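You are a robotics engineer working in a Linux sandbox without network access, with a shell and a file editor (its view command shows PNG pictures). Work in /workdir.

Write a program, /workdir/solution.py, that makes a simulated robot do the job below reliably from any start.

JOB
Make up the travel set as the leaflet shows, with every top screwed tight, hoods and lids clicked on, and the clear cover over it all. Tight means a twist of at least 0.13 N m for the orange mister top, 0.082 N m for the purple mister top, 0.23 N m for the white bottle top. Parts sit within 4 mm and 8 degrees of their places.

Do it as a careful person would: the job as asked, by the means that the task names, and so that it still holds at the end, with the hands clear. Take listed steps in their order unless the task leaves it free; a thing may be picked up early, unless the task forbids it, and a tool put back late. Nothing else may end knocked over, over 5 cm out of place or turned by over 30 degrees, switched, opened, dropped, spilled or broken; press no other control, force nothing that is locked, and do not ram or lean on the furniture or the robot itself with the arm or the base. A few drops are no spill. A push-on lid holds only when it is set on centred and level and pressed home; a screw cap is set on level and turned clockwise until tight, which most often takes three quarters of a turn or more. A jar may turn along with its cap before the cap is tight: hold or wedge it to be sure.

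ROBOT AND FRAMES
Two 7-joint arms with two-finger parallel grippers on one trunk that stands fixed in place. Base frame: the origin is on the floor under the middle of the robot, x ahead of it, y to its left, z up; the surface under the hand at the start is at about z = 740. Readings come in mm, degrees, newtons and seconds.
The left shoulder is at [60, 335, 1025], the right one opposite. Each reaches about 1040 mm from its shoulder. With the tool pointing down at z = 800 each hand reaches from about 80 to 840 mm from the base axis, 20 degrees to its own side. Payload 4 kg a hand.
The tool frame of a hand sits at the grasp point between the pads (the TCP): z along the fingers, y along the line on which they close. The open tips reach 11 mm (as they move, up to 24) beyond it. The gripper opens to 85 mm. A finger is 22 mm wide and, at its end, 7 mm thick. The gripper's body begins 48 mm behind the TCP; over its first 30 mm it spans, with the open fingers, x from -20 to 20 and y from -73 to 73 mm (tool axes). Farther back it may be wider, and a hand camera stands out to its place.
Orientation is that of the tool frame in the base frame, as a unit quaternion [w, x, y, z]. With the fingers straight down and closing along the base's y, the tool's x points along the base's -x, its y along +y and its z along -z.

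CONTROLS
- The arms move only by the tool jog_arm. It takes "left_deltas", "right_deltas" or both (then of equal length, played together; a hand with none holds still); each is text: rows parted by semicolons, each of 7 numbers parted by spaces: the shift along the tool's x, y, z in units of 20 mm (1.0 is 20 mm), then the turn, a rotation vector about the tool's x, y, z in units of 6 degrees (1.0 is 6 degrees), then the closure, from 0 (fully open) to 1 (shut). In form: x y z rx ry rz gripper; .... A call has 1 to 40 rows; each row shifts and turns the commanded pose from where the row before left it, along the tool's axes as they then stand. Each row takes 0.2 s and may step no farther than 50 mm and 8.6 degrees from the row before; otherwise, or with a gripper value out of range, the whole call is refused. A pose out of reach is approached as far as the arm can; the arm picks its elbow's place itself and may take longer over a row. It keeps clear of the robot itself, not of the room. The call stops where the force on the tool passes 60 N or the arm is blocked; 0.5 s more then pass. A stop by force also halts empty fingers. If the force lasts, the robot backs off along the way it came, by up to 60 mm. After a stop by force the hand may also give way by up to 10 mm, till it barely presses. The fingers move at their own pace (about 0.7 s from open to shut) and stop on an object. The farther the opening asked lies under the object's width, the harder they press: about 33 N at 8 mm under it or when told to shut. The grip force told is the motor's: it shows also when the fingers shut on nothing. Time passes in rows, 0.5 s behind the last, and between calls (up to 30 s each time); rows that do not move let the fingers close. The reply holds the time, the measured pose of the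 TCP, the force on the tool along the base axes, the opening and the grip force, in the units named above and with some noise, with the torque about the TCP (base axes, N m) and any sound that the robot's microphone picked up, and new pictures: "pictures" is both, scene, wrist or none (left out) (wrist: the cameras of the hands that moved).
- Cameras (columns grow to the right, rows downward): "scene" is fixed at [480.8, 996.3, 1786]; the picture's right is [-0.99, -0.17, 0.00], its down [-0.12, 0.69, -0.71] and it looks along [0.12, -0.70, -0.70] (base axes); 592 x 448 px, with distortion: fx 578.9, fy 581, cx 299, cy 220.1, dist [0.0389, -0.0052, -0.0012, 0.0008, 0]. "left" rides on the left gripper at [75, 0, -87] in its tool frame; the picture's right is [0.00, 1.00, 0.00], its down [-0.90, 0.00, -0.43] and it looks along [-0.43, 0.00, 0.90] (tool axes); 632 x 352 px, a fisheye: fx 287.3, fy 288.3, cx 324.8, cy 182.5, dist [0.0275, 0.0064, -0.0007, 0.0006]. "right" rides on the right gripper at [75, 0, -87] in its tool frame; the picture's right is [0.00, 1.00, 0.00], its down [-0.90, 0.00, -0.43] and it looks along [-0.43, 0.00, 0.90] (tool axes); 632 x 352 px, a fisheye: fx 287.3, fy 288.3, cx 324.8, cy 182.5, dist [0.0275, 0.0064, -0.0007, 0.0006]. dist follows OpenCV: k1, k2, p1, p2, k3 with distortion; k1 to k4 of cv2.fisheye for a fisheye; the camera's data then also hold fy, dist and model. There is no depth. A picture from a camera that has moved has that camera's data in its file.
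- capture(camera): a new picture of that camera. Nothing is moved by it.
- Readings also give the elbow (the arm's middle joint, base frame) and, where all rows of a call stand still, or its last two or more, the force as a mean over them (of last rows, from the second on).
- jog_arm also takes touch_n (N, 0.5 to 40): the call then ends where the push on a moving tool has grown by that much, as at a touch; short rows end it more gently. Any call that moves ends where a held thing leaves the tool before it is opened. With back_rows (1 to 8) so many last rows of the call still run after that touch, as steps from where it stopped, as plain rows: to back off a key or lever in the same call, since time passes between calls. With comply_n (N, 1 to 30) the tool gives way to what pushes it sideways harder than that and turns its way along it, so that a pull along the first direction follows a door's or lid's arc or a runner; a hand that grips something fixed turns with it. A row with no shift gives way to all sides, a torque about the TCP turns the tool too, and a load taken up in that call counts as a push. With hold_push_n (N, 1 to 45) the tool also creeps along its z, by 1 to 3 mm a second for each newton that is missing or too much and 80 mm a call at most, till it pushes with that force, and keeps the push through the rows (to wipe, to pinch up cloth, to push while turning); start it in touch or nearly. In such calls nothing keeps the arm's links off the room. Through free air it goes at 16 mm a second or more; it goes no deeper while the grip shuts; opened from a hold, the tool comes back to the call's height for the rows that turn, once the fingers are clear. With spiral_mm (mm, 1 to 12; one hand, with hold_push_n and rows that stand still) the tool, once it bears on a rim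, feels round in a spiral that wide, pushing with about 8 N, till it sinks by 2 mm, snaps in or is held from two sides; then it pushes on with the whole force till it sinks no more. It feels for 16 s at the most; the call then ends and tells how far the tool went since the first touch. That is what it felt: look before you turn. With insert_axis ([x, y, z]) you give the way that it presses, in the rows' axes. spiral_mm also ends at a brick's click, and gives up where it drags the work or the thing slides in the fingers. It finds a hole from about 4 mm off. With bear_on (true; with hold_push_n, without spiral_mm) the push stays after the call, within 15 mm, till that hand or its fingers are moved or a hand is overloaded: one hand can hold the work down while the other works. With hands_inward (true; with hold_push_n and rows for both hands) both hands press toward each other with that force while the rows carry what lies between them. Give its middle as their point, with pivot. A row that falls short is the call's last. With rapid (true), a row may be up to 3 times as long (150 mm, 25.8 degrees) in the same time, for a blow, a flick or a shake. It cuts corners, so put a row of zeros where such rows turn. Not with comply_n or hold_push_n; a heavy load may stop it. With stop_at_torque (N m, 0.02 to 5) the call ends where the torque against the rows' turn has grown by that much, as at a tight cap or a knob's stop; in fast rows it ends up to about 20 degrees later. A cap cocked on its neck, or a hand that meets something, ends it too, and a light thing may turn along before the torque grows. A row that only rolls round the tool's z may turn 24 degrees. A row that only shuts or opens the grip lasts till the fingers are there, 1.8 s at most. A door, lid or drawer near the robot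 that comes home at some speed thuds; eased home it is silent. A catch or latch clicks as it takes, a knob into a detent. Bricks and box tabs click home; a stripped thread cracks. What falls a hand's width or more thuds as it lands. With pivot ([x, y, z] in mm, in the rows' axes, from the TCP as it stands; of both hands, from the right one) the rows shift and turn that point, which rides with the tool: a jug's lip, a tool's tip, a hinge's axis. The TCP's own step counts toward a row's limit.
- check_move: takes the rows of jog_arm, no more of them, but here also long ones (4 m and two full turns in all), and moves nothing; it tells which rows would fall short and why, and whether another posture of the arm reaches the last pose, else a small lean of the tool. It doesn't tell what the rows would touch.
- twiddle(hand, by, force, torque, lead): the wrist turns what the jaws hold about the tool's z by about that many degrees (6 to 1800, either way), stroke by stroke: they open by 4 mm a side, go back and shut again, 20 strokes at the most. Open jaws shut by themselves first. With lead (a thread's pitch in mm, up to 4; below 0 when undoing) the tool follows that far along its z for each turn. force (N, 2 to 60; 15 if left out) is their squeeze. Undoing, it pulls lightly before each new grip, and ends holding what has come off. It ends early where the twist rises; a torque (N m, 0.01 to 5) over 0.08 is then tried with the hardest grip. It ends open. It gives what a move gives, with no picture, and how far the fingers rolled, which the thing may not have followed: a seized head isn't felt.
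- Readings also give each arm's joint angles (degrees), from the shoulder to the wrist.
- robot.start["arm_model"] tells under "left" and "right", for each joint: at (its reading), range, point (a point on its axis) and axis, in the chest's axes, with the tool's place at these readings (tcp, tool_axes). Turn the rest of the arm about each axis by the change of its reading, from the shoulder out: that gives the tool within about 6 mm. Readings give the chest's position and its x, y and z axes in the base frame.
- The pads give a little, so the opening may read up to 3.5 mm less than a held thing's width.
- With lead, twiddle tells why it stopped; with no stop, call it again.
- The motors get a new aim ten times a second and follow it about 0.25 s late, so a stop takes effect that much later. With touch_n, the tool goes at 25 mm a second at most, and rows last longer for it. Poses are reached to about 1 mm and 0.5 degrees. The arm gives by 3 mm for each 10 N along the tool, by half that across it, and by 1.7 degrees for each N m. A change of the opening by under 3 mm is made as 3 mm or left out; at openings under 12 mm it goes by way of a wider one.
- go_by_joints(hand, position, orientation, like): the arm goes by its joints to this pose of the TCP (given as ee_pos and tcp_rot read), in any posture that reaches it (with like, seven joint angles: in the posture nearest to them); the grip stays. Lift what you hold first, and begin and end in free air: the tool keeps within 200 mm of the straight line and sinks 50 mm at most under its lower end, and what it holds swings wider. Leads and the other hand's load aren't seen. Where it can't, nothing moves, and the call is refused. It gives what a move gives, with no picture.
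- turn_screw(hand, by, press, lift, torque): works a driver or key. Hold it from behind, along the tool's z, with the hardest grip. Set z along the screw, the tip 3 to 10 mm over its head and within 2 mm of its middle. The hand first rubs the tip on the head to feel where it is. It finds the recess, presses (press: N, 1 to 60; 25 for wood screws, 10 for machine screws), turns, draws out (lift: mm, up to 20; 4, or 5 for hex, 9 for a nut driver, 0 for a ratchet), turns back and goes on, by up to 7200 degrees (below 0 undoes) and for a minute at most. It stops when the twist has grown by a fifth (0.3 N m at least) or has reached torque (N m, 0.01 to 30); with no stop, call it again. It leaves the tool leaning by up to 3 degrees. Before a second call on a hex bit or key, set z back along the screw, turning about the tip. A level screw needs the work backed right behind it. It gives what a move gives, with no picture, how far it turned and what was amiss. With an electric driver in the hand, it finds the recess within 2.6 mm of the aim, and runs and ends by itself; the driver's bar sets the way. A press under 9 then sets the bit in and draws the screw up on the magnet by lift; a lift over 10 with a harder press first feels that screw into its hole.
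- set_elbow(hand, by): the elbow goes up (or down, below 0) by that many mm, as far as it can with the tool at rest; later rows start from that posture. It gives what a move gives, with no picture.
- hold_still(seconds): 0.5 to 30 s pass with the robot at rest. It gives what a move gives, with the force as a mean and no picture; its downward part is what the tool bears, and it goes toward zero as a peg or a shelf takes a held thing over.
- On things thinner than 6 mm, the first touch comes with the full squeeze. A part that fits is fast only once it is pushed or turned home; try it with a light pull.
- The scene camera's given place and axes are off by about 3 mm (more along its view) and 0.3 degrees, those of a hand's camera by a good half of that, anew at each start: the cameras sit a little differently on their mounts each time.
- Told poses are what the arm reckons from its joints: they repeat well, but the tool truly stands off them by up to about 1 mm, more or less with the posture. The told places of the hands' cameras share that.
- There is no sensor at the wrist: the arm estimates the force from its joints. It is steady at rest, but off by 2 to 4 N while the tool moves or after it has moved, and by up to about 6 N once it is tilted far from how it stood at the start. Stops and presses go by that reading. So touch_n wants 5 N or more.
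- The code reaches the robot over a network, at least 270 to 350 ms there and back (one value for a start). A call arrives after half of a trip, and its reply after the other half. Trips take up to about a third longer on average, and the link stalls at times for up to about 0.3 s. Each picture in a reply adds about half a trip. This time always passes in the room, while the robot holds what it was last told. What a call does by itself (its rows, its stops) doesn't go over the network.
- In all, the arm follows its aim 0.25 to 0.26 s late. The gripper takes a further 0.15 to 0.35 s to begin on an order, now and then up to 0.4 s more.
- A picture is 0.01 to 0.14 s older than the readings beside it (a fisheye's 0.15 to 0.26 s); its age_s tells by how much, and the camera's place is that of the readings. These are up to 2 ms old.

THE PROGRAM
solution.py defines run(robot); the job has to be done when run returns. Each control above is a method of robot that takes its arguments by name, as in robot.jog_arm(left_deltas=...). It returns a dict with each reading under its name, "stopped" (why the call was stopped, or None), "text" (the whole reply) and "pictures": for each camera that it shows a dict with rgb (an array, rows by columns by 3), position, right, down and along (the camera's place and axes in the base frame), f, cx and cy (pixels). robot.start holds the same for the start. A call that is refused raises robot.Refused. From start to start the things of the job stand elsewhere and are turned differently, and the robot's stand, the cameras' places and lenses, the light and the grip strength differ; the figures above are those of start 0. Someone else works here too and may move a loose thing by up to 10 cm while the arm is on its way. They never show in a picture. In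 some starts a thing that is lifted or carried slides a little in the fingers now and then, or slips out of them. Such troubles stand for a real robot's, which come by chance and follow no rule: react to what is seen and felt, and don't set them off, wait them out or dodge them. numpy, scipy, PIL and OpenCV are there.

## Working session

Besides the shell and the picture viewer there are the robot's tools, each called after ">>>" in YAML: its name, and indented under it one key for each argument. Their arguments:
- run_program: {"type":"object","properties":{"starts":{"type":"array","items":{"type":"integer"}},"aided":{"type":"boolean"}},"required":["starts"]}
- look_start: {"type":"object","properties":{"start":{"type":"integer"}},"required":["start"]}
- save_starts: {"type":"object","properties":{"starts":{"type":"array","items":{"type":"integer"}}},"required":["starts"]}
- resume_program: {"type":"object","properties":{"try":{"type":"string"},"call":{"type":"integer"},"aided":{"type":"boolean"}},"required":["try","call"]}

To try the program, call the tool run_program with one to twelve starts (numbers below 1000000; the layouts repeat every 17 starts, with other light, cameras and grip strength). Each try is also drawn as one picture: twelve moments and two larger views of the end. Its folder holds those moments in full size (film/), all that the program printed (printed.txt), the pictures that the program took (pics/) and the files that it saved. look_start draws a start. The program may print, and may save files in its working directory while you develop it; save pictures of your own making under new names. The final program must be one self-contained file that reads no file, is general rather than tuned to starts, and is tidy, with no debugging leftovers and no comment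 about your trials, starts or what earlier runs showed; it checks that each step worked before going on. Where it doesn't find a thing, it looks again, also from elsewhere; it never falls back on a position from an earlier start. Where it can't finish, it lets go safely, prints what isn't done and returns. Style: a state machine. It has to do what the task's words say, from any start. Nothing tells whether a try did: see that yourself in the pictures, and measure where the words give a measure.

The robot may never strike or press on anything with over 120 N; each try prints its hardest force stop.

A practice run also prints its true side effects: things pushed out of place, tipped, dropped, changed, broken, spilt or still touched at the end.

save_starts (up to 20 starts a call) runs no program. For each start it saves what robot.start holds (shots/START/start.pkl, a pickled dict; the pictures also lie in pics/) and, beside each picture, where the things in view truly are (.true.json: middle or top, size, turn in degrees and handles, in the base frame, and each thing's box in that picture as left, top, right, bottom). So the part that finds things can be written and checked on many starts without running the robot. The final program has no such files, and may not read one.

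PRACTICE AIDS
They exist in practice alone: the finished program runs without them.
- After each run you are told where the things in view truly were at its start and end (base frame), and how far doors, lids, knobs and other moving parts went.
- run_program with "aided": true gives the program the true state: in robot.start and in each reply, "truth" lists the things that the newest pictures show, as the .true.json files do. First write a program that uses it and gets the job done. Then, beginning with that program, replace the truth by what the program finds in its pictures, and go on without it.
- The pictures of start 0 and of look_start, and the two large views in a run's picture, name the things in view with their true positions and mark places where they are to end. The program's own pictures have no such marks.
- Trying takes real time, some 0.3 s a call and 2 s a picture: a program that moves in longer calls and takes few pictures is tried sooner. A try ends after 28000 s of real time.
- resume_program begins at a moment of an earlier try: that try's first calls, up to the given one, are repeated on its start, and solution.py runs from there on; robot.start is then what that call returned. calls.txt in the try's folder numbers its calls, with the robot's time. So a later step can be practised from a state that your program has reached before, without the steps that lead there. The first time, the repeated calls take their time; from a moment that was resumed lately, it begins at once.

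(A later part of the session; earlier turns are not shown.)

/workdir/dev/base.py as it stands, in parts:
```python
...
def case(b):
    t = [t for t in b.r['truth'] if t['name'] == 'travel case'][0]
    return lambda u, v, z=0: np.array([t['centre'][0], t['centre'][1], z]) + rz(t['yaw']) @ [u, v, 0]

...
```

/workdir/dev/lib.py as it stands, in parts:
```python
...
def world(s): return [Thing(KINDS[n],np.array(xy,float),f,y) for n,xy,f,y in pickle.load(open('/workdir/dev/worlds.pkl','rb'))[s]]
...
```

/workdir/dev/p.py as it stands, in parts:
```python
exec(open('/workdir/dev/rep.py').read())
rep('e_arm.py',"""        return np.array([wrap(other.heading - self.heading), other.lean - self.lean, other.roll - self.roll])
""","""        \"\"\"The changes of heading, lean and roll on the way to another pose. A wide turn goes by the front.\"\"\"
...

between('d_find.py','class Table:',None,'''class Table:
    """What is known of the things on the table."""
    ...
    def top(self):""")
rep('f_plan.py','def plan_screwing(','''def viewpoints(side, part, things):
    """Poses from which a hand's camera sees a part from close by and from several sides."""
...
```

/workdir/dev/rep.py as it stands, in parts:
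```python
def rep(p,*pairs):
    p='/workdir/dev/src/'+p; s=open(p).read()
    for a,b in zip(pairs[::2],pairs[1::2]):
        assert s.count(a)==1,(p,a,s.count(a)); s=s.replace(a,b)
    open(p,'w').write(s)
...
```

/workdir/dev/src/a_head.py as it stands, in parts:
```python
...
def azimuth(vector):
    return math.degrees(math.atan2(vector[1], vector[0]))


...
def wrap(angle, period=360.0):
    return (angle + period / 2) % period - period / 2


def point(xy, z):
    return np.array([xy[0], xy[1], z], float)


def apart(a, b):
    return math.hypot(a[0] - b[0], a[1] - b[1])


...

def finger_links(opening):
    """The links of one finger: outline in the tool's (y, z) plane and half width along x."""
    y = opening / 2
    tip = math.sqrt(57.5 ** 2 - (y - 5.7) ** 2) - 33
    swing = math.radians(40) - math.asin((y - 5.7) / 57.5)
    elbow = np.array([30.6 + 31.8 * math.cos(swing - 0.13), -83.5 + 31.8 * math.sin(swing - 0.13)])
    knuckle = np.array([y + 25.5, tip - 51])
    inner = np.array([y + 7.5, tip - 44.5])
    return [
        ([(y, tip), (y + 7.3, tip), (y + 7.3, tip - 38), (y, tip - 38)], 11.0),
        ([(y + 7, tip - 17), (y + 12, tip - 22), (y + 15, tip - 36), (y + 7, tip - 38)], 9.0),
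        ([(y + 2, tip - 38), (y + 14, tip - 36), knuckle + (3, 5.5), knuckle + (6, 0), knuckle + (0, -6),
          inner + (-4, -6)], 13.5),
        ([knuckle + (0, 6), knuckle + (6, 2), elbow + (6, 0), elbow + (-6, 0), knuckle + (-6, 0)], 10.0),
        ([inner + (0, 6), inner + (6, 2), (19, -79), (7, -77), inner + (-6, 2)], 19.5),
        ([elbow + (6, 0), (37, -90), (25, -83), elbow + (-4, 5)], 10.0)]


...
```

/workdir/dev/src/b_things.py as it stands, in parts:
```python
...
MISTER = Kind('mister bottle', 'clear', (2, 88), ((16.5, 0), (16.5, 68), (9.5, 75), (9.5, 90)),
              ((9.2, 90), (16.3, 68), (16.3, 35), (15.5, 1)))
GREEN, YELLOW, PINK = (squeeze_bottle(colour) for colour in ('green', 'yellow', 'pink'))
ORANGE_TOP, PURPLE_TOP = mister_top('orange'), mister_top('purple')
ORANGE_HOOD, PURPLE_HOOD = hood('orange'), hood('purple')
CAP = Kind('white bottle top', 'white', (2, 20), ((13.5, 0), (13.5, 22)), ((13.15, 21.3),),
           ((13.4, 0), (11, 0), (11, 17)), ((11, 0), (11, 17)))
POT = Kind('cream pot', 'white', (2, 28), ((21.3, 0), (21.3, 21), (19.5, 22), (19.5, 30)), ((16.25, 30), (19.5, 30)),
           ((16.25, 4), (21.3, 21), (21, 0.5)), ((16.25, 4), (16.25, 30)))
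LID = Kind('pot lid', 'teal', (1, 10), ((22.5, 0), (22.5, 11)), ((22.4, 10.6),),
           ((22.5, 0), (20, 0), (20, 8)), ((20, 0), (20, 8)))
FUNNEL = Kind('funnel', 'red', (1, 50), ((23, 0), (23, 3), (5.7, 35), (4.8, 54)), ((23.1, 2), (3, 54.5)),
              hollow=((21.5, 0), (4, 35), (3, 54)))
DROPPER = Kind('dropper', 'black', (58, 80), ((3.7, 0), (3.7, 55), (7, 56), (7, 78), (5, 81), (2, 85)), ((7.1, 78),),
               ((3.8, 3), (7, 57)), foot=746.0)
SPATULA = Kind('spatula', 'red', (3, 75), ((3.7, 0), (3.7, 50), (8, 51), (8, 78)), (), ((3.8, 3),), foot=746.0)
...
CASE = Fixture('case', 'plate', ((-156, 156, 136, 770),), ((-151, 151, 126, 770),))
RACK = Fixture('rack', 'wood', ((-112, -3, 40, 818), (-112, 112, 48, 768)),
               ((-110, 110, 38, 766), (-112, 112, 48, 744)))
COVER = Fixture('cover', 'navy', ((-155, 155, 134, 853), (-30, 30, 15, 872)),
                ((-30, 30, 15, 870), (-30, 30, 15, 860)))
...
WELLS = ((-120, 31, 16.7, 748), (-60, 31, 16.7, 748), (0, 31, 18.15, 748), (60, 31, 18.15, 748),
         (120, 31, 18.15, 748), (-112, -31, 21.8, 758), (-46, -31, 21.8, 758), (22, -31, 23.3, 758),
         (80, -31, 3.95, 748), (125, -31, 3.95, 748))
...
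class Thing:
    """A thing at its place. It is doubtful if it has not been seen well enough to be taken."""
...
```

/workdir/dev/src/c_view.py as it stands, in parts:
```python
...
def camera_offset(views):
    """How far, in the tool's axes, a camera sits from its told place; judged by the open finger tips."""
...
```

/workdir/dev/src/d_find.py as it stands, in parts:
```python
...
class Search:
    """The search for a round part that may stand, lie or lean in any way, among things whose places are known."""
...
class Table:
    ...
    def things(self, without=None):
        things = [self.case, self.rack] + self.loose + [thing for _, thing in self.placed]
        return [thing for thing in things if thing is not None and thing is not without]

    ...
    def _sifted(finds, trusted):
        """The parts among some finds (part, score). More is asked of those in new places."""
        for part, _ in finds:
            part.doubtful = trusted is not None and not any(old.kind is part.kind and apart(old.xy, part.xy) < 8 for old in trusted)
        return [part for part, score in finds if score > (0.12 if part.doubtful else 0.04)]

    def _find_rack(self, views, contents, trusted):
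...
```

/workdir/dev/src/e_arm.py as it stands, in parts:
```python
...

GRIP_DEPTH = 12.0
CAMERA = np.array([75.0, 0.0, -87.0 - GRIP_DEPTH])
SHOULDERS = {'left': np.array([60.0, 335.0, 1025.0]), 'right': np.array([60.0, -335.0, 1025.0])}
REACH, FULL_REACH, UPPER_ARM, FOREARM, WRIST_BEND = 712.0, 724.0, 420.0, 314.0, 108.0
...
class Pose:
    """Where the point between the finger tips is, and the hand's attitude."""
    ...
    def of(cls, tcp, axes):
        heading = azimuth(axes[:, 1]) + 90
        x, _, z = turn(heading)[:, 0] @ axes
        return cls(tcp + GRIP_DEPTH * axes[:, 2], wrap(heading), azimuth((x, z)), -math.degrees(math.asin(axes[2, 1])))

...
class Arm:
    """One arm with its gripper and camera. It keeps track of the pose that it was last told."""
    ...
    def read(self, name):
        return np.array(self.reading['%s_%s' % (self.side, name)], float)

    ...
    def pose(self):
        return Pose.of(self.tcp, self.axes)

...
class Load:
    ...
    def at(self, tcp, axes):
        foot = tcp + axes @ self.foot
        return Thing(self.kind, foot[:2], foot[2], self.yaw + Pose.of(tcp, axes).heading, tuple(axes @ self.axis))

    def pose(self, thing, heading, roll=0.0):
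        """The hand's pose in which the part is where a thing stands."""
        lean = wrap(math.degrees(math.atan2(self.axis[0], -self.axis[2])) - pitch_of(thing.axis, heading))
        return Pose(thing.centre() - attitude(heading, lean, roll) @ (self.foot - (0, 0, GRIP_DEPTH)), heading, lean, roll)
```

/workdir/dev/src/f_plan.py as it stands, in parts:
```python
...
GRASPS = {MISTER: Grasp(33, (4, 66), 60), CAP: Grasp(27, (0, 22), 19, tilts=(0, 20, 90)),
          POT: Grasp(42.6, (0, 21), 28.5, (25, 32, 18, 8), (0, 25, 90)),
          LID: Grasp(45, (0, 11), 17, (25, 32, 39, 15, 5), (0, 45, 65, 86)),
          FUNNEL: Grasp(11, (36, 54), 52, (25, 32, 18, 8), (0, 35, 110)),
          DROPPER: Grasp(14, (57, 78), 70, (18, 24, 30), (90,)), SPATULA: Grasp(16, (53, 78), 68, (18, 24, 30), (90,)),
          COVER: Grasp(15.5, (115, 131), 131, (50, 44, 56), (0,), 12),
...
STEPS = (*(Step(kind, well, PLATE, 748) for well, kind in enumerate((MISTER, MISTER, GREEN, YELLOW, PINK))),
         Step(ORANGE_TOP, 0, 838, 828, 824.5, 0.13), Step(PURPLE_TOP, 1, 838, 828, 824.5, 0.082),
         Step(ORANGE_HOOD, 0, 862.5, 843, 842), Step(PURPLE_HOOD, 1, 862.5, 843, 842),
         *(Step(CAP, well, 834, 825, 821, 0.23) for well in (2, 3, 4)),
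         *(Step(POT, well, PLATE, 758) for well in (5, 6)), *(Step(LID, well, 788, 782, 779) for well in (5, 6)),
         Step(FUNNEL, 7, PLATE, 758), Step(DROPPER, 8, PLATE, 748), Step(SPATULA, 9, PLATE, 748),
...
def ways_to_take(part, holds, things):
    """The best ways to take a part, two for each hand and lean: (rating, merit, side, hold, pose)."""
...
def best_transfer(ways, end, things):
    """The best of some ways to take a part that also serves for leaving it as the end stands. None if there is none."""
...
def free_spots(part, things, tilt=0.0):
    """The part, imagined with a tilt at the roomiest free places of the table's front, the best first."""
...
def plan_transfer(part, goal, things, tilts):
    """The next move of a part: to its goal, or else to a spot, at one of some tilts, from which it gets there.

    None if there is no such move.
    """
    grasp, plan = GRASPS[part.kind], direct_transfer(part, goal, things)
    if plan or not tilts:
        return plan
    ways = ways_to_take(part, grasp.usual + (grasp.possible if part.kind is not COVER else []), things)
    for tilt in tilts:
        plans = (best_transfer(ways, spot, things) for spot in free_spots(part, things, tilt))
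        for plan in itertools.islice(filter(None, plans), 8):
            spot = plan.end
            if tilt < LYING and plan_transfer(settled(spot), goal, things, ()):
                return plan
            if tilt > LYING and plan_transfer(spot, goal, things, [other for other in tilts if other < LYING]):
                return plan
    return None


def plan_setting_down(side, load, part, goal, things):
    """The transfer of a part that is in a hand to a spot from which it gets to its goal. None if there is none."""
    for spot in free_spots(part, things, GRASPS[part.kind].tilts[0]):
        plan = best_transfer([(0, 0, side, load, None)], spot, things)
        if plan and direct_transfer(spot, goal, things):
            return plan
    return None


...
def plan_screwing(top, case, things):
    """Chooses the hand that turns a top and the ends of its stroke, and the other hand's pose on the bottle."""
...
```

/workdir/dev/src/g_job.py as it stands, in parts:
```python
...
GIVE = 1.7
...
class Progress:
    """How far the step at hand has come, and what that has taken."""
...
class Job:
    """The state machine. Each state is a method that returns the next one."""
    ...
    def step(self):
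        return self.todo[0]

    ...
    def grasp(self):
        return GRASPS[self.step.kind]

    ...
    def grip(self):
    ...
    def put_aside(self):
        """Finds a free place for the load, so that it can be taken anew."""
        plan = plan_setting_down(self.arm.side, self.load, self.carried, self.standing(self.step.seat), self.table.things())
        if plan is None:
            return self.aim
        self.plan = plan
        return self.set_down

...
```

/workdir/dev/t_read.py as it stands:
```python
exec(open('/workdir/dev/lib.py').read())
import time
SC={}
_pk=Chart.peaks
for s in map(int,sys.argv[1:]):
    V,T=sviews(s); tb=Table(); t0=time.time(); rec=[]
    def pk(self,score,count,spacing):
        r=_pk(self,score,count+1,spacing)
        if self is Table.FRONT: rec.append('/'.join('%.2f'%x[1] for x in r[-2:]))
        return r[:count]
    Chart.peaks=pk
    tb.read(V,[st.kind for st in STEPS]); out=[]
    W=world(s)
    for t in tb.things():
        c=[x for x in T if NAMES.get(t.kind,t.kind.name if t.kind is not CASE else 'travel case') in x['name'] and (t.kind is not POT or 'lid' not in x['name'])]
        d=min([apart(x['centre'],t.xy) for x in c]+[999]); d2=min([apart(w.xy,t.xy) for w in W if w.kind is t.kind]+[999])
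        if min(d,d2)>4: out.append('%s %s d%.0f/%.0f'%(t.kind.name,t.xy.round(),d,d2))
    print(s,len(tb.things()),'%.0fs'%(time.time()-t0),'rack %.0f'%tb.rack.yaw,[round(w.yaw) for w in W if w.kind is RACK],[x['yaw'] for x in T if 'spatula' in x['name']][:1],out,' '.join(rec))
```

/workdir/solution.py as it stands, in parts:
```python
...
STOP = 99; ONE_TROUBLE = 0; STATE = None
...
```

```bash
cd /workdir; python - <<'EOF'
exec(open('/workdir/dev/rep.py').read())
rep('e_arm.py','''GRIP_DEPTH = 12.0
CAMERA = np.array([75.0, 0.0, -87.0 - GRIP_DEPTH])
''','')
rep('a_head.py','''def finger_links(opening):''','''# The point between the finger tips lies this far beyond the TCP. The camera's place is given from that point.
GRIP_DEPTH = 12.0
CAMERA = np.array([75.0, 0.0, -87.0 - GRIP_DEPTH])


def finger_links(opening):''')
rep('f_plan.py','''def plan_setting_down(side, load, part, goal, things):
    """The transfer of a part that is in a hand to a spot from which it gets to its goal. None if there is none."""
    for spot in free_spots(part, things, GRASPS[part.kind].tilts[0]):
        plan = best_transfer([(0, 0, side, load, None)], spot, things)
''','''def plan_setting_down(begun, load, part, goal, things):
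    """Leads a transfer that has begun to a spot from which the part gets to its goal. None if there is no such spot."""
    for spot in free_spots(part, things, GRASPS[part.kind].tilts[0]):
        plan = best_transfer([(0, 0, begun.side, load, begun.take)], spot, things)
''')
rep('g_job.py','plan_setting_down(self.arm.side, ','plan_setting_down(self.plan, ')
EOF
cat > dev/shim.py <<'EOF'


# ======== DEV SHIM ========
import pickle, base64, zlib, time, traceback, dataclasses
np.set_printoptions(suppress=True, precision=2, linewidth=220)
KINDS = {k.name: k for k in (MISTER, GREEN, YELLOW, PINK, ORANGE_TOP, PURPLE_TOP, ORANGE_HOOD, PURPLE_HOOD, CAP, POT, LID, FUNNEL, DROPPER, SPATULA, CASE, RACK, COVER)}
LOG = []; META = {}; CALL = [0]; JOB = [None]; QUIET = [0]
def log(*a):
    LOG.append('%4d ' % CALL[0] + ' '.join(str(x) for x in a))
def T(t): return '%s(%.1f,%.1f,%.1f y%.1f %s%s)' % (t.kind.name[:9], *t.xy, t.foot, t.yaw, 'ax%.1f,%.1f' % tuple(np.degrees(t.axis[:2])) if t.tilt < 12 else 't%.0f az%.0f' % (t.tilt, azimuth(t.axis)), ' ?' * t.doubtful)
def PS(p): return '%s h%.1f l%.1f r%.1f' % (p.grip.round(1), p.heading, p.lean, p.roll)
class Spy:
    def __init__(s, r): s.r = r; s.start = r.start; s.Refused = r.Refused; s.truth = r.start.get('truth')
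    def __getattr__(s, n):
        f = getattr(s.r, n)
        def g(**k):
            CALL[0] += 1
            try: r = f(**k)
            except s.Refused as e: log('  . REFUSED', n, e); raise
            if r.get('truth'): s.truth = r['truth']
            notes = [l[:140] for l in r['text'].split('\n') if l and not l.startswith(('left_', 'right_', 'chest', 'time_s', 'left joints', 'right joints', 'truth', 'picture'))]
            h = k.get('hand') or k.get('camera') or ('left' if 'left_deltas' in k else 'right')
            ax = Rotation.from_quat(np.roll(r[h + '_tcp_rot'], -1)).as_matrix(); p = Pose.of(np.array(r[h + '_ee_pos']), ax)
            log('  .', n[:3], h[0], '%.0fs' % r['time_s'], PS(p), 'F', r[h + '_wrist_force'], 'o', r[h + '_opening'], r[h + '_grip_force'],
                'J', np.round(r[h + '_joint angles']).astype(int) if n[0] == 'g' else '', {x: k[x] for x in k if x in ('touch_n', 'spiral_mm')} or '', notes or '')
            return r
        return g
_look = Arm.look
def look(self, *a):
    v = _look(self, *a); v.call = CALL[0]
    META[CALL[0]] = (self.side, {k: x for k, x in v.picture.items() if k != 'rgb'}, v.tcp, v.tool, v.opening, self.camera_offset, self.white)
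    tr = self.robot.truth
    if tr and JOB[0].todo:
        key = JOB[0].step.kind.name.split()[-1] if JOB[0].step.kind is not MISTER else 'mister bottle'
        log('    truth', '; '.join('%s %s y%d t%d %s' % (t['name'][:13], [int(x) for x in t['centre'][:2]], t['yaw'], t['tilt'], [int(x) for x in t['foot_top_z']]) for t in tr if (key in t['name'] or t['name'] == 'travel case' or t['tilt'] > 3)))
    return v
Arm.look = look
th = lambda t: (t.kind.name, [float(x) for x in t.xy], float(t.foot), float(t.yaw), tuple(float(x) for x in t.axis), bool(t.doubtful))
ht = lambda t: Thing(KINDS[t[0]], np.array(t[1]), *t[2:])
_fp = fit_part
def best_fit(views, guesses, *a, **k):
    g = max(guesses, key=lambda g: _fp(views, g, *a, **k)[1]); return fit_part(views, g, *a, **k)
def fit_part(views, part, freedom, *a, **k):
    r, s = _fp(views, part, freedom, *a, **k); view = views[0]
    if not QUIET[0]:
        log('    fit', T(part), '->', T(r), 'top', r.top, 's%.2f' % s)
        META.setdefault('fits', []).append((view.call, part.kind.name, part.xy, part.foot, part.yaw, part.axis, freedom, a, k, (r.xy, r.foot, r.yaw, r.axis), s))
    return r, s
_fh = fit_held
def fit_held(view, part):
    r = _fh(view, part)
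    if r[1]: log('!! SLID', T(part), '->', T(r[0]))
    return r
_best = Search.best
def best(self, chart):
    QUIET[0] = 1; r = _best(self, chart); QUIET[0] = 0; log('    search', self.kind.name, r[0] and T(r[0]), '%.3f' % r[1])
    META.setdefault('searches', []).append(([v.call for v in self.views], self.kind.name, [th(t) for t in self.things], (chart.x.mean(), chart.y.mean()), r[0] and th(r[0]), r[1], JOB[0].robot.truth)); return r
Search.best = best
_fc = fit_case
def fit_case(views, case, *a):
    r, s = _fc(views, case, *a); log('    case', T(r), 's%.2f' % s); return r, s
_tt = Job.turn_tight
def turn_tight(self, holder, first, last):
    rest, move, tw = holder.pose.heading, self.arm.move, []
    def spy(*a, **k):
        r = move(*a, **k)
        if k.get('swing') == 6: tw.append(wrap(rest - holder.pose.heading) / GIVE)
        return r
    self.arm.move = spy
    try: return _tt(self, holder, first, last)
    finally: del self.arm.move; log('    twists', self.step.kind.name, 'stroke %.0f' % (first.heading - last.heading), np.round(tw, 2))
Job.turn_tight = turn_tight
def dump(j):
    return dict(case=th(j.table.case), rack=th(j.table.rack), loose=[th(t) for t in j.table.loose], placed=[(w, th(t)) for w, t in j.table.placed], todo=[STEPS.index(s) for s in j.todo],
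                progress={k: float(v) if isinstance(v, float) else int(v) for k, v in dataclasses.asdict(j.progress).items()}, side=j.arm and j.arm.side,
                arms={s: (a.camera_offset.tolist(), a.white.tolist(), float(a.width), a.parked) for s, a in j.arms.items()})
def restore(j, d):
    j.table.case, j.table.rack = ht(d['case']), ht(d['rack']); j.table.loose = [ht(t) for t in d['loose']]; j.table.placed = [(w, ht(t)) for w, t in d['placed']]
    j.todo = list(STEPS[-d['todo']:]) if isinstance(d['todo'], int) else [STEPS[i] for i in d['todo']]; j.surveys = 1; j.arm = j.arms.get(d['side'])
    j.progress = Progress(**d['progress']) if 'progress' in d else Progress(set_in=d['fastening'])
    if j.progress.set_in: j.part = j.table.placed[-1][1]
    for s, (o, w, width, parked) in d['arms'].items():
        a = j.arms[s]; a.camera_offset, a.white, a.width, a.parked = np.array(o), np.array(w), width, parked
class Halt(Exception): pass
def traced(name):
    f = getattr(Job, name)
    def g(self):
        if name in ('choose', 'fasten'):
            META.setdefault('states', {})[CALL[0]] = dump(self)
            if name == 'choose' and len(STEPS) - len(self.todo) >= STOP: raise Halt()
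        log('==', name, self.todo and self.step)
        try: r = f(self)
        except (Trouble, self.robot.Refused) as e:
            log('!! TROUBLE', name, e)
            if ONE_TROUBLE and name not in ('approach', 'choose'): raise Halt()
            raise
        if name == 'survey': log('    world', [T(t) for t in self.table.things()], [a.camera_offset for a in self.arms.values()])
        if name in ('choose', 'put_aside') and r.__name__ in ('approach', 'set_down'):
            p = self.plan; log('    plan', p.side, T(self.part), 'take', PS(p.take), 'leave', PS(p.leave), p.hold if name == 'choose' else '', '' if p.end is self.goal else 'VIA ' + T(p.end))
        if name == 'inspect': log('    inspected', r.__name__, T((self.table.loose if r.__name__ == 'choose' else self.table.things())[-1]))
        if name == 'check' and r.__name__ == 'review' or name in ('press_with_tips', 'put_aside'): log('!!', name, self.step, r.__name__)
        return r
    g.__name__ = name; setattr(Job, name, g)
for n in 'survey choose inspect approach grip put_aside set_down aim insert press release fasten press_with_tips screw check review recover give_up finish'.split():
    traced(n)
def print(*a): log('PRINT', *a)
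def run(robot):
    import builtins
    j = JOB[0] = Job(Spy(robot)); t0 = time.process_time()
    if STATE:
        CALL[0] = STATE[0]; restore(j, STATE[1]); real = j.survey
        def first():
            j.survey = real; return j.fasten if j.progress.set_in else j.choose
        j.survey = first
    try: j.run()
    except Halt: pass
    except Exception: log('!! CRASH', traceback.format_exc())
    open('log.txt', 'w').write('\n'.join(LOG) + '\n'); pickle.dump(META, open('meta.pkl', 'wb'))
    builtins.print('left', len(j.todo), 'cpu %.0f' % (time.process_time() - t0), *[l[:900 if 'CRASH' in l else 110] for l in LOG if '!!' in l][:SHOW], sep=' | ')
EOF
sed -i "s/STATE = %r\\\\n' % (a.get('stop', 99), a.get('one', 0), state)/STATE = %r; SHOW = %s\\\\n' % (a.get('stop', 99), a.get('one', 0), state, a.get('show', 6))/" dev/mk.py; cat dev/mk.py | tail -4
cat > dev/t_plan.py <<'EOF'
exec(open('/workdir/dev/lib.py').read())
import time
for s in map(int,sys.argv[1:]):
    W=[t for t in world(s) if t.xy[0]<850]; case=W[0]; out=[]; t0=time.time()
    for st in STEPS:
        goal=Thing(st.kind,case.xy if st.well is None else case.at(*WELLS[st.well][:2]),st.seat,case.yaw)
        c=sorted([t for t in W if t.kind is st.kind and t.in_order],key=lambda p:apart(p.xy,goal.xy))
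        if not c: out.append('-'); continue
        for part,tilts in [(p,()) for p in c]+[(p,GRASPS[st.kind].tilts) for p in c]:
            p=plan_transfer(part,goal,[t for t in W if t is not part],tilts)
            if p: break
        txt='FAIL' if not p else '%s%d%s'%(p.side[0],p.take.lean,'' if p.end is goal else ' VIA t%d'%p.end.tilt)+('' if p.hold.short==0 and p.hold.height==GRASPS[st.kind].height else ' ODD')
        W.remove(part); W.append(goal)
        if st.twist:
            try:
                side,a,b,hold=plan_screwing(goal,case,W); txt+='[%s%d %d]'%(side[0],a.lean,a.heading-b.heading)
            except Trouble: txt+=' [FAIL]'
        if st.home: goal.foot=st.home
        out.append(txt)
    print(s,'%.0fs'%(time.time()-t0),' '.join(out),flush=True)
EOF
(python dev/t_plan.py 0 1 2 3 4 5 6 7 8 > /tmp/p1.txt 2>&1 & python dev/t_plan.py 9 10 11 12 13 14 15 16 > /tmp/p2.txt 2>&1; wait); cat /tmp/p1.txt /tmp/p2.txt; python dev/mk.py; grep -c "plan.*(.*(" runs/038*/log.txt | head -20; grep -h "== set_down" runs/038*/log.txt
```

```text
        state = (int(call), st[int(call)])
    if 'extra' in a: src += '\n' + open('/workdir/dev/' + a['extra']).read()
    src += '\nSTOP = %s; ONE_TROUBLE = %s; STATE = %r; SHOW = %s\n' % (a.get('stop', 99), a.get('one', 0), state, a.get('show', 6)) + open('/workdir/dev/shim.py').read()
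open('/workdir/solution.py', 'w').write(src); compile(src, 's', 'exec')
0 20s l37 l37 l37 r37 r37 r37[r58 37] r37[r52 32] r37 r37 l37[r58 37] l37[r52 40] r37[r52 40] l25 l25 l25 l25 l25 r18 r18 l56
1 35s l37 l37 r37 r37 r37 r37[r58 42] r37[r58 37] r15 VIA t0 ODD r37 l37[r52 40] l37[r52 42] r37[r52 45] l25 l25 l25 - l25 r18 r18 l50
2 20s l37 r37 r37 r37 r37 r37[l52 45] r37[l40 32] l37 r37 r37[r52 22] r37[l40 22] r37[l46 35] l25 l25 l25 l25 l25 r18 r18 l50
3 19s l37 r37 r37 r37 r37 r37[l52 37] r37[l40 25] l37 r37 l37[r52 27] l37[r58 30] l37[l46 32] l25 l25 l25 l25 l25 r18 r18 l50
4 20s r30 l37 r37 r37 r37 r37[r58 40] r37[r58 37] l37 r37 l37[r52 40] l37[r52 42] r37[r52 45] l25 l25 l25 l25 l25 r18 r18 l50
5 20s l37 l37 r37 r37 r37 r37[r58 40] r37[r58 35] l37 r37 l37[r52 37] l37[r52 40] l37[r52 42] l25 l25 l25 l25 l25 r18 r18 l50
6 21s l37 r37 r37 r37 r37 r37[l52 45] r37[l40 37] r37 l37 l30[r52 32] l37[l40 30] l37[r52 32] l25 l25 l25 l25 l25 r18 r18 l50
7 19s l30 l37 r37 r37 r37 r37[r58 37] l37[r58 35] l37 r37 l37[r58 40] l37[r52 42] r37[r52 45] l25 l25 l25 l25 l25 r18 r18 l50 VIA t0
8 20s l37 r37 l37 r37 r37 r37[r52 47] r37[r58 42] r37 r37 r37[r52 45] l37[r52 47] l37[r52 47] l25 r25 l25 l25 l25 r18 r18 l50
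9 23s l37 r37 r37 r37 r37 r37[r52 50] r37[r52 42] r37 r37 l37[r52 45] r37[r52 47] r37[r52 50] l25 r25 l25 l25 l25 r18 r18 l50
10 20s l37 r37 r37 r37 r37 r37[l52 52] r37[l40 42] l37 r37 l37[r52 22] l37[l40 35] r37[l46 45] l25 l25 l25 l25 l25 r18 r18 l50
11 20s l37 r37 r37 r37 r37 r37[r58 35] r37[r58 30] l37 r37 l37[r52 32] r37[r52 35] r37[r52 35] l25 l25 l25 l25 l25 r18 r18 l50
12 19s l37 l37 r37 r37 r37 r37[r58 37] r37[r52 30] l37 r37 r37[r58 35] l37[r58 37] r37[r52 37] l25 l25 l25 l25 l25 r18 r18 l50
13 20s l37 r37 r37 r37 r37 r37[l52 52] r37[l40 42] r37 r37 r37[r52 20] l37[l40 35] r37[l46 45] l25 l25 l25 l25 l25 r18 r18 l50
14 19s l37 r37 l37 r37 r37 r37[l52 45] - r37 r37 r37[r52 40] l37[r52 42] r37[l46 45] l25 r25 l25 l25 l25 r18 r18 l50
15 19s l37 r37 r37 r37 r37 r37[r58 37] r37[r52 30] l37 r37 l37[r52 32] l37[r52 32] r37[r52 35] l25 l25 l25 l25 l25 r18 r18 l50
16 19s l37 r37 r37 r37 r37 r37[l52 40] r37[l40 30] l37 r37 r37[r52 27] l37[r58 30] l37[l46 35] l25 l25 l25 l25 l25 r18 r18 l50
runs/038_start10/log.txt:0
runs/038_start11/log.txt:0
runs/038_start12/log.txt:0
runs/038_start13/log.txt:0
runs/038_start14/log.txt:0
runs/038_start15/log.txt:0
runs/038_start16/log.txt:0
runs/038_start5/log.txt:0
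runs/038_start6/log.txt:0
runs/038_start7/log.txt:1
runs/038_start8/log.txt:0
runs/038_start9/log.txt:0
 665 == set_down cover
```

```bash
cd /workdir; (python dev/t_read.py 0 1 2 3 4 5 6 7 8 > /tmp/p1.txt 2>&1 & python dev/t_read.py 9 10 11 12 13 14 15 16 > /tmp/p2.txt 2>&1; wait); cat /tmp/p1.txt /tmp/p2.txt | cut -c1-250
```

```text
0 22 10s rack -114 [-114] [-114.0] [] 0.52/0.01 0.47/0.01 0.51/0.01 0.51/0.00 0.48/0.00 0.39/0.14 0.39/0.00 0.35/0.00 0.55/0.02 0.11/0.02
1 22 11s rack -90 [-94] [-94.0] ['rack [ 711 -281] d999/6'] 0.54/0.02 0.53/0.01 0.46/0.01 0.43/0.00 0.36/0.00 0.39/0.11 0.41/0.00 0.28/0.00 0.53/0.04 0.11/0.03
2 22 11s rack -111 [-112] [-112.0] [] 0.50/0.01 0.47/0.01 0.49/0.02 0.56/0.00 0.52/0.00 0.44/0.12 0.40/0.00 0.29/0.00 0.53/0.09 0.12/0.03
3 22 10s rack -99 [-99] [-99.0] ['cover [684 502] d5/5'] 0.52/0.02 0.49/0.01 0.45/0.01 0.53/0.00 0.51/0.00 0.40/0.14 0.42/0.00 0.18/0.00 0.55/0.01 0.13/0.04
4 22 10s rack -90 [-92] [-92.0] ['rack [ 765 -284] d999/8'] 0.53/0.01 0.50/0.01 0.46/0.01 0.57/0.00 0.50/0.00 0.40/0.14 0.44/0.00 0.28/0.00 0.58/0.03 0.16/0.02
5 22 10s rack -78 [-79] [-79.0] [] 0.55/0.02 0.42/0.01 0.48/0.01 0.56/0.00 0.51/0.00 0.44/0.12 0.40/0.00 0.30/0.00 0.57/0.08 0.12/0.03
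6 22 11s rack -90 [-92] [-92.0] [] 0.52/0.02 0.51/0.01 0.46/0.01 0.53/0.00 0.54/0.00 0.35/0.13 0.34/0.00 0.29/0.00 0.53/0.13 0.10/0.03
7 22 10s rack -75 [-74] [-74.0] [] 0.53/0.01 0.48/0.01 0.50/0.01 0.52/0.00 0.49/0.00 0.46/0.12 0.43/0.01 0.32/0.00 0.57/0.01 0.10/0.02
8 22 11s rack -111 [-115] [-115.0] ['rack [ 789 -272] d999/7'] 0.52/0.03 0.47/0.01 0.52/0.03 0.53/0.00 0.47/0.00 0.41/0.12 0.38/0.00 0.26/0.00 0.56/0.02 0.11/0.02
9 22 10s rack -81 [-81] [-80.0] [] 0.46/0.02 0.44/0.01 0.45/0.03 0.49/0.00 0.63/0.00 0.45/0.12 0.41/0.00 0.39/0.00 0.37/0.09 0.17/0.03
10 22 10s rack -60 [-59] [-59.0] [] 0.46/0.02 0.48/0.01 0.47/0.01 0.55/0.00 0.55/0.00 0.40/0.13 0.29/0.00 0.24/0.00 0.59/0.03 0.14/0.02
11 22 10s rack -93 [-95] [-95.0] ['spatula [ 747. -303.] d5/5'] 0.54/0.02 0.46/0.01 0.52/0.04 0.48/0.00 0.42/0.00 0.39/0.14 0.38/0.00 0.35/0.00 0.48/0.01 0.13/0.02
12 22 10s rack -102 [-106] [-106.0] ['rack [ 759 -302] d999/6'] 0.47/0.03 0.46/0.01 0.52/0.03 0.43/0.00 0.47/0.00 0.41/0.14 0.42/0.00 0.38/0.00 0.51/0.05 0.15/0.03
13 22 10s rack -69 [-69] [-69.0] ['rack [ 744 -299] d999/4'] 0.47/0.03 0.39/0.01 0.45/0.03 0.48/0.00 0.54/0.00 0.41/0.13 0.38/0.00 0.18/0.00 0.46/0.10 0.09/0.02
14 22 10s rack -105 [-104] [-104.0] [] 0.50/0.04 0.47/0.01 0.47/0.02 0.46/0.00 0.52/0.00 0.43/0.15 0.37/0.00 0.26/0.00 0.54/0.04 0.13/0.02
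15 22 10s rack -120 [-119] [-119.0] [] 0.51/0.02 0.48/0.01 0.46/0.01 0.45/0.00 0.53/0.00 0.42/0.12 0.36/0.00 0.30/0.00 0.47/0.01 0.12/0.02
16 22 10s rack -60 [-62] [-62.0] [] 0.49/0.02 0.47/0.01 0.44/0.03 0.50/0.00 0.61/0.00 0.40/0.09 0.37/0.00 0.30/0.00 0.44/0.01 0.10/0.02
```

```bash
cd /workdir; python - <<'EOF'
exec(open('/workdir/dev/rep.py').read())
rep('f_plan.py','''    ways = ways_to_take(part, grasp.usual + (grasp.possible if part.kind is not COVER else []), things)
''','''    holds = [(merit + 8 * part.upright, hold) for merit, hold in grasp.usual]
    ways = ways_to_take(part, holds + (grasp.possible if part.kind is not COVER else []), things)
''')
rep('d_find.py','''        return [part for part, score in finds if score > (0.12 if part.doubtful else 0.04)]
''','''        return [part for part, score in finds if score > (0.04 if not part.doubtful else 0.06 if part.kind is MISTER else 0.12)]
''')
EOF
python dev/t_plan.py 1; python dev/mk.py
```

```text
1 36s l37 l37 r37 r37 r37 r37[r58 42] r37[r58 37] r15 VIA t0 ODD r37 l37[r52 40] l37[r52 42] r37[r52 45] l25 l25 l25 - l25 r18 r18 l50
```

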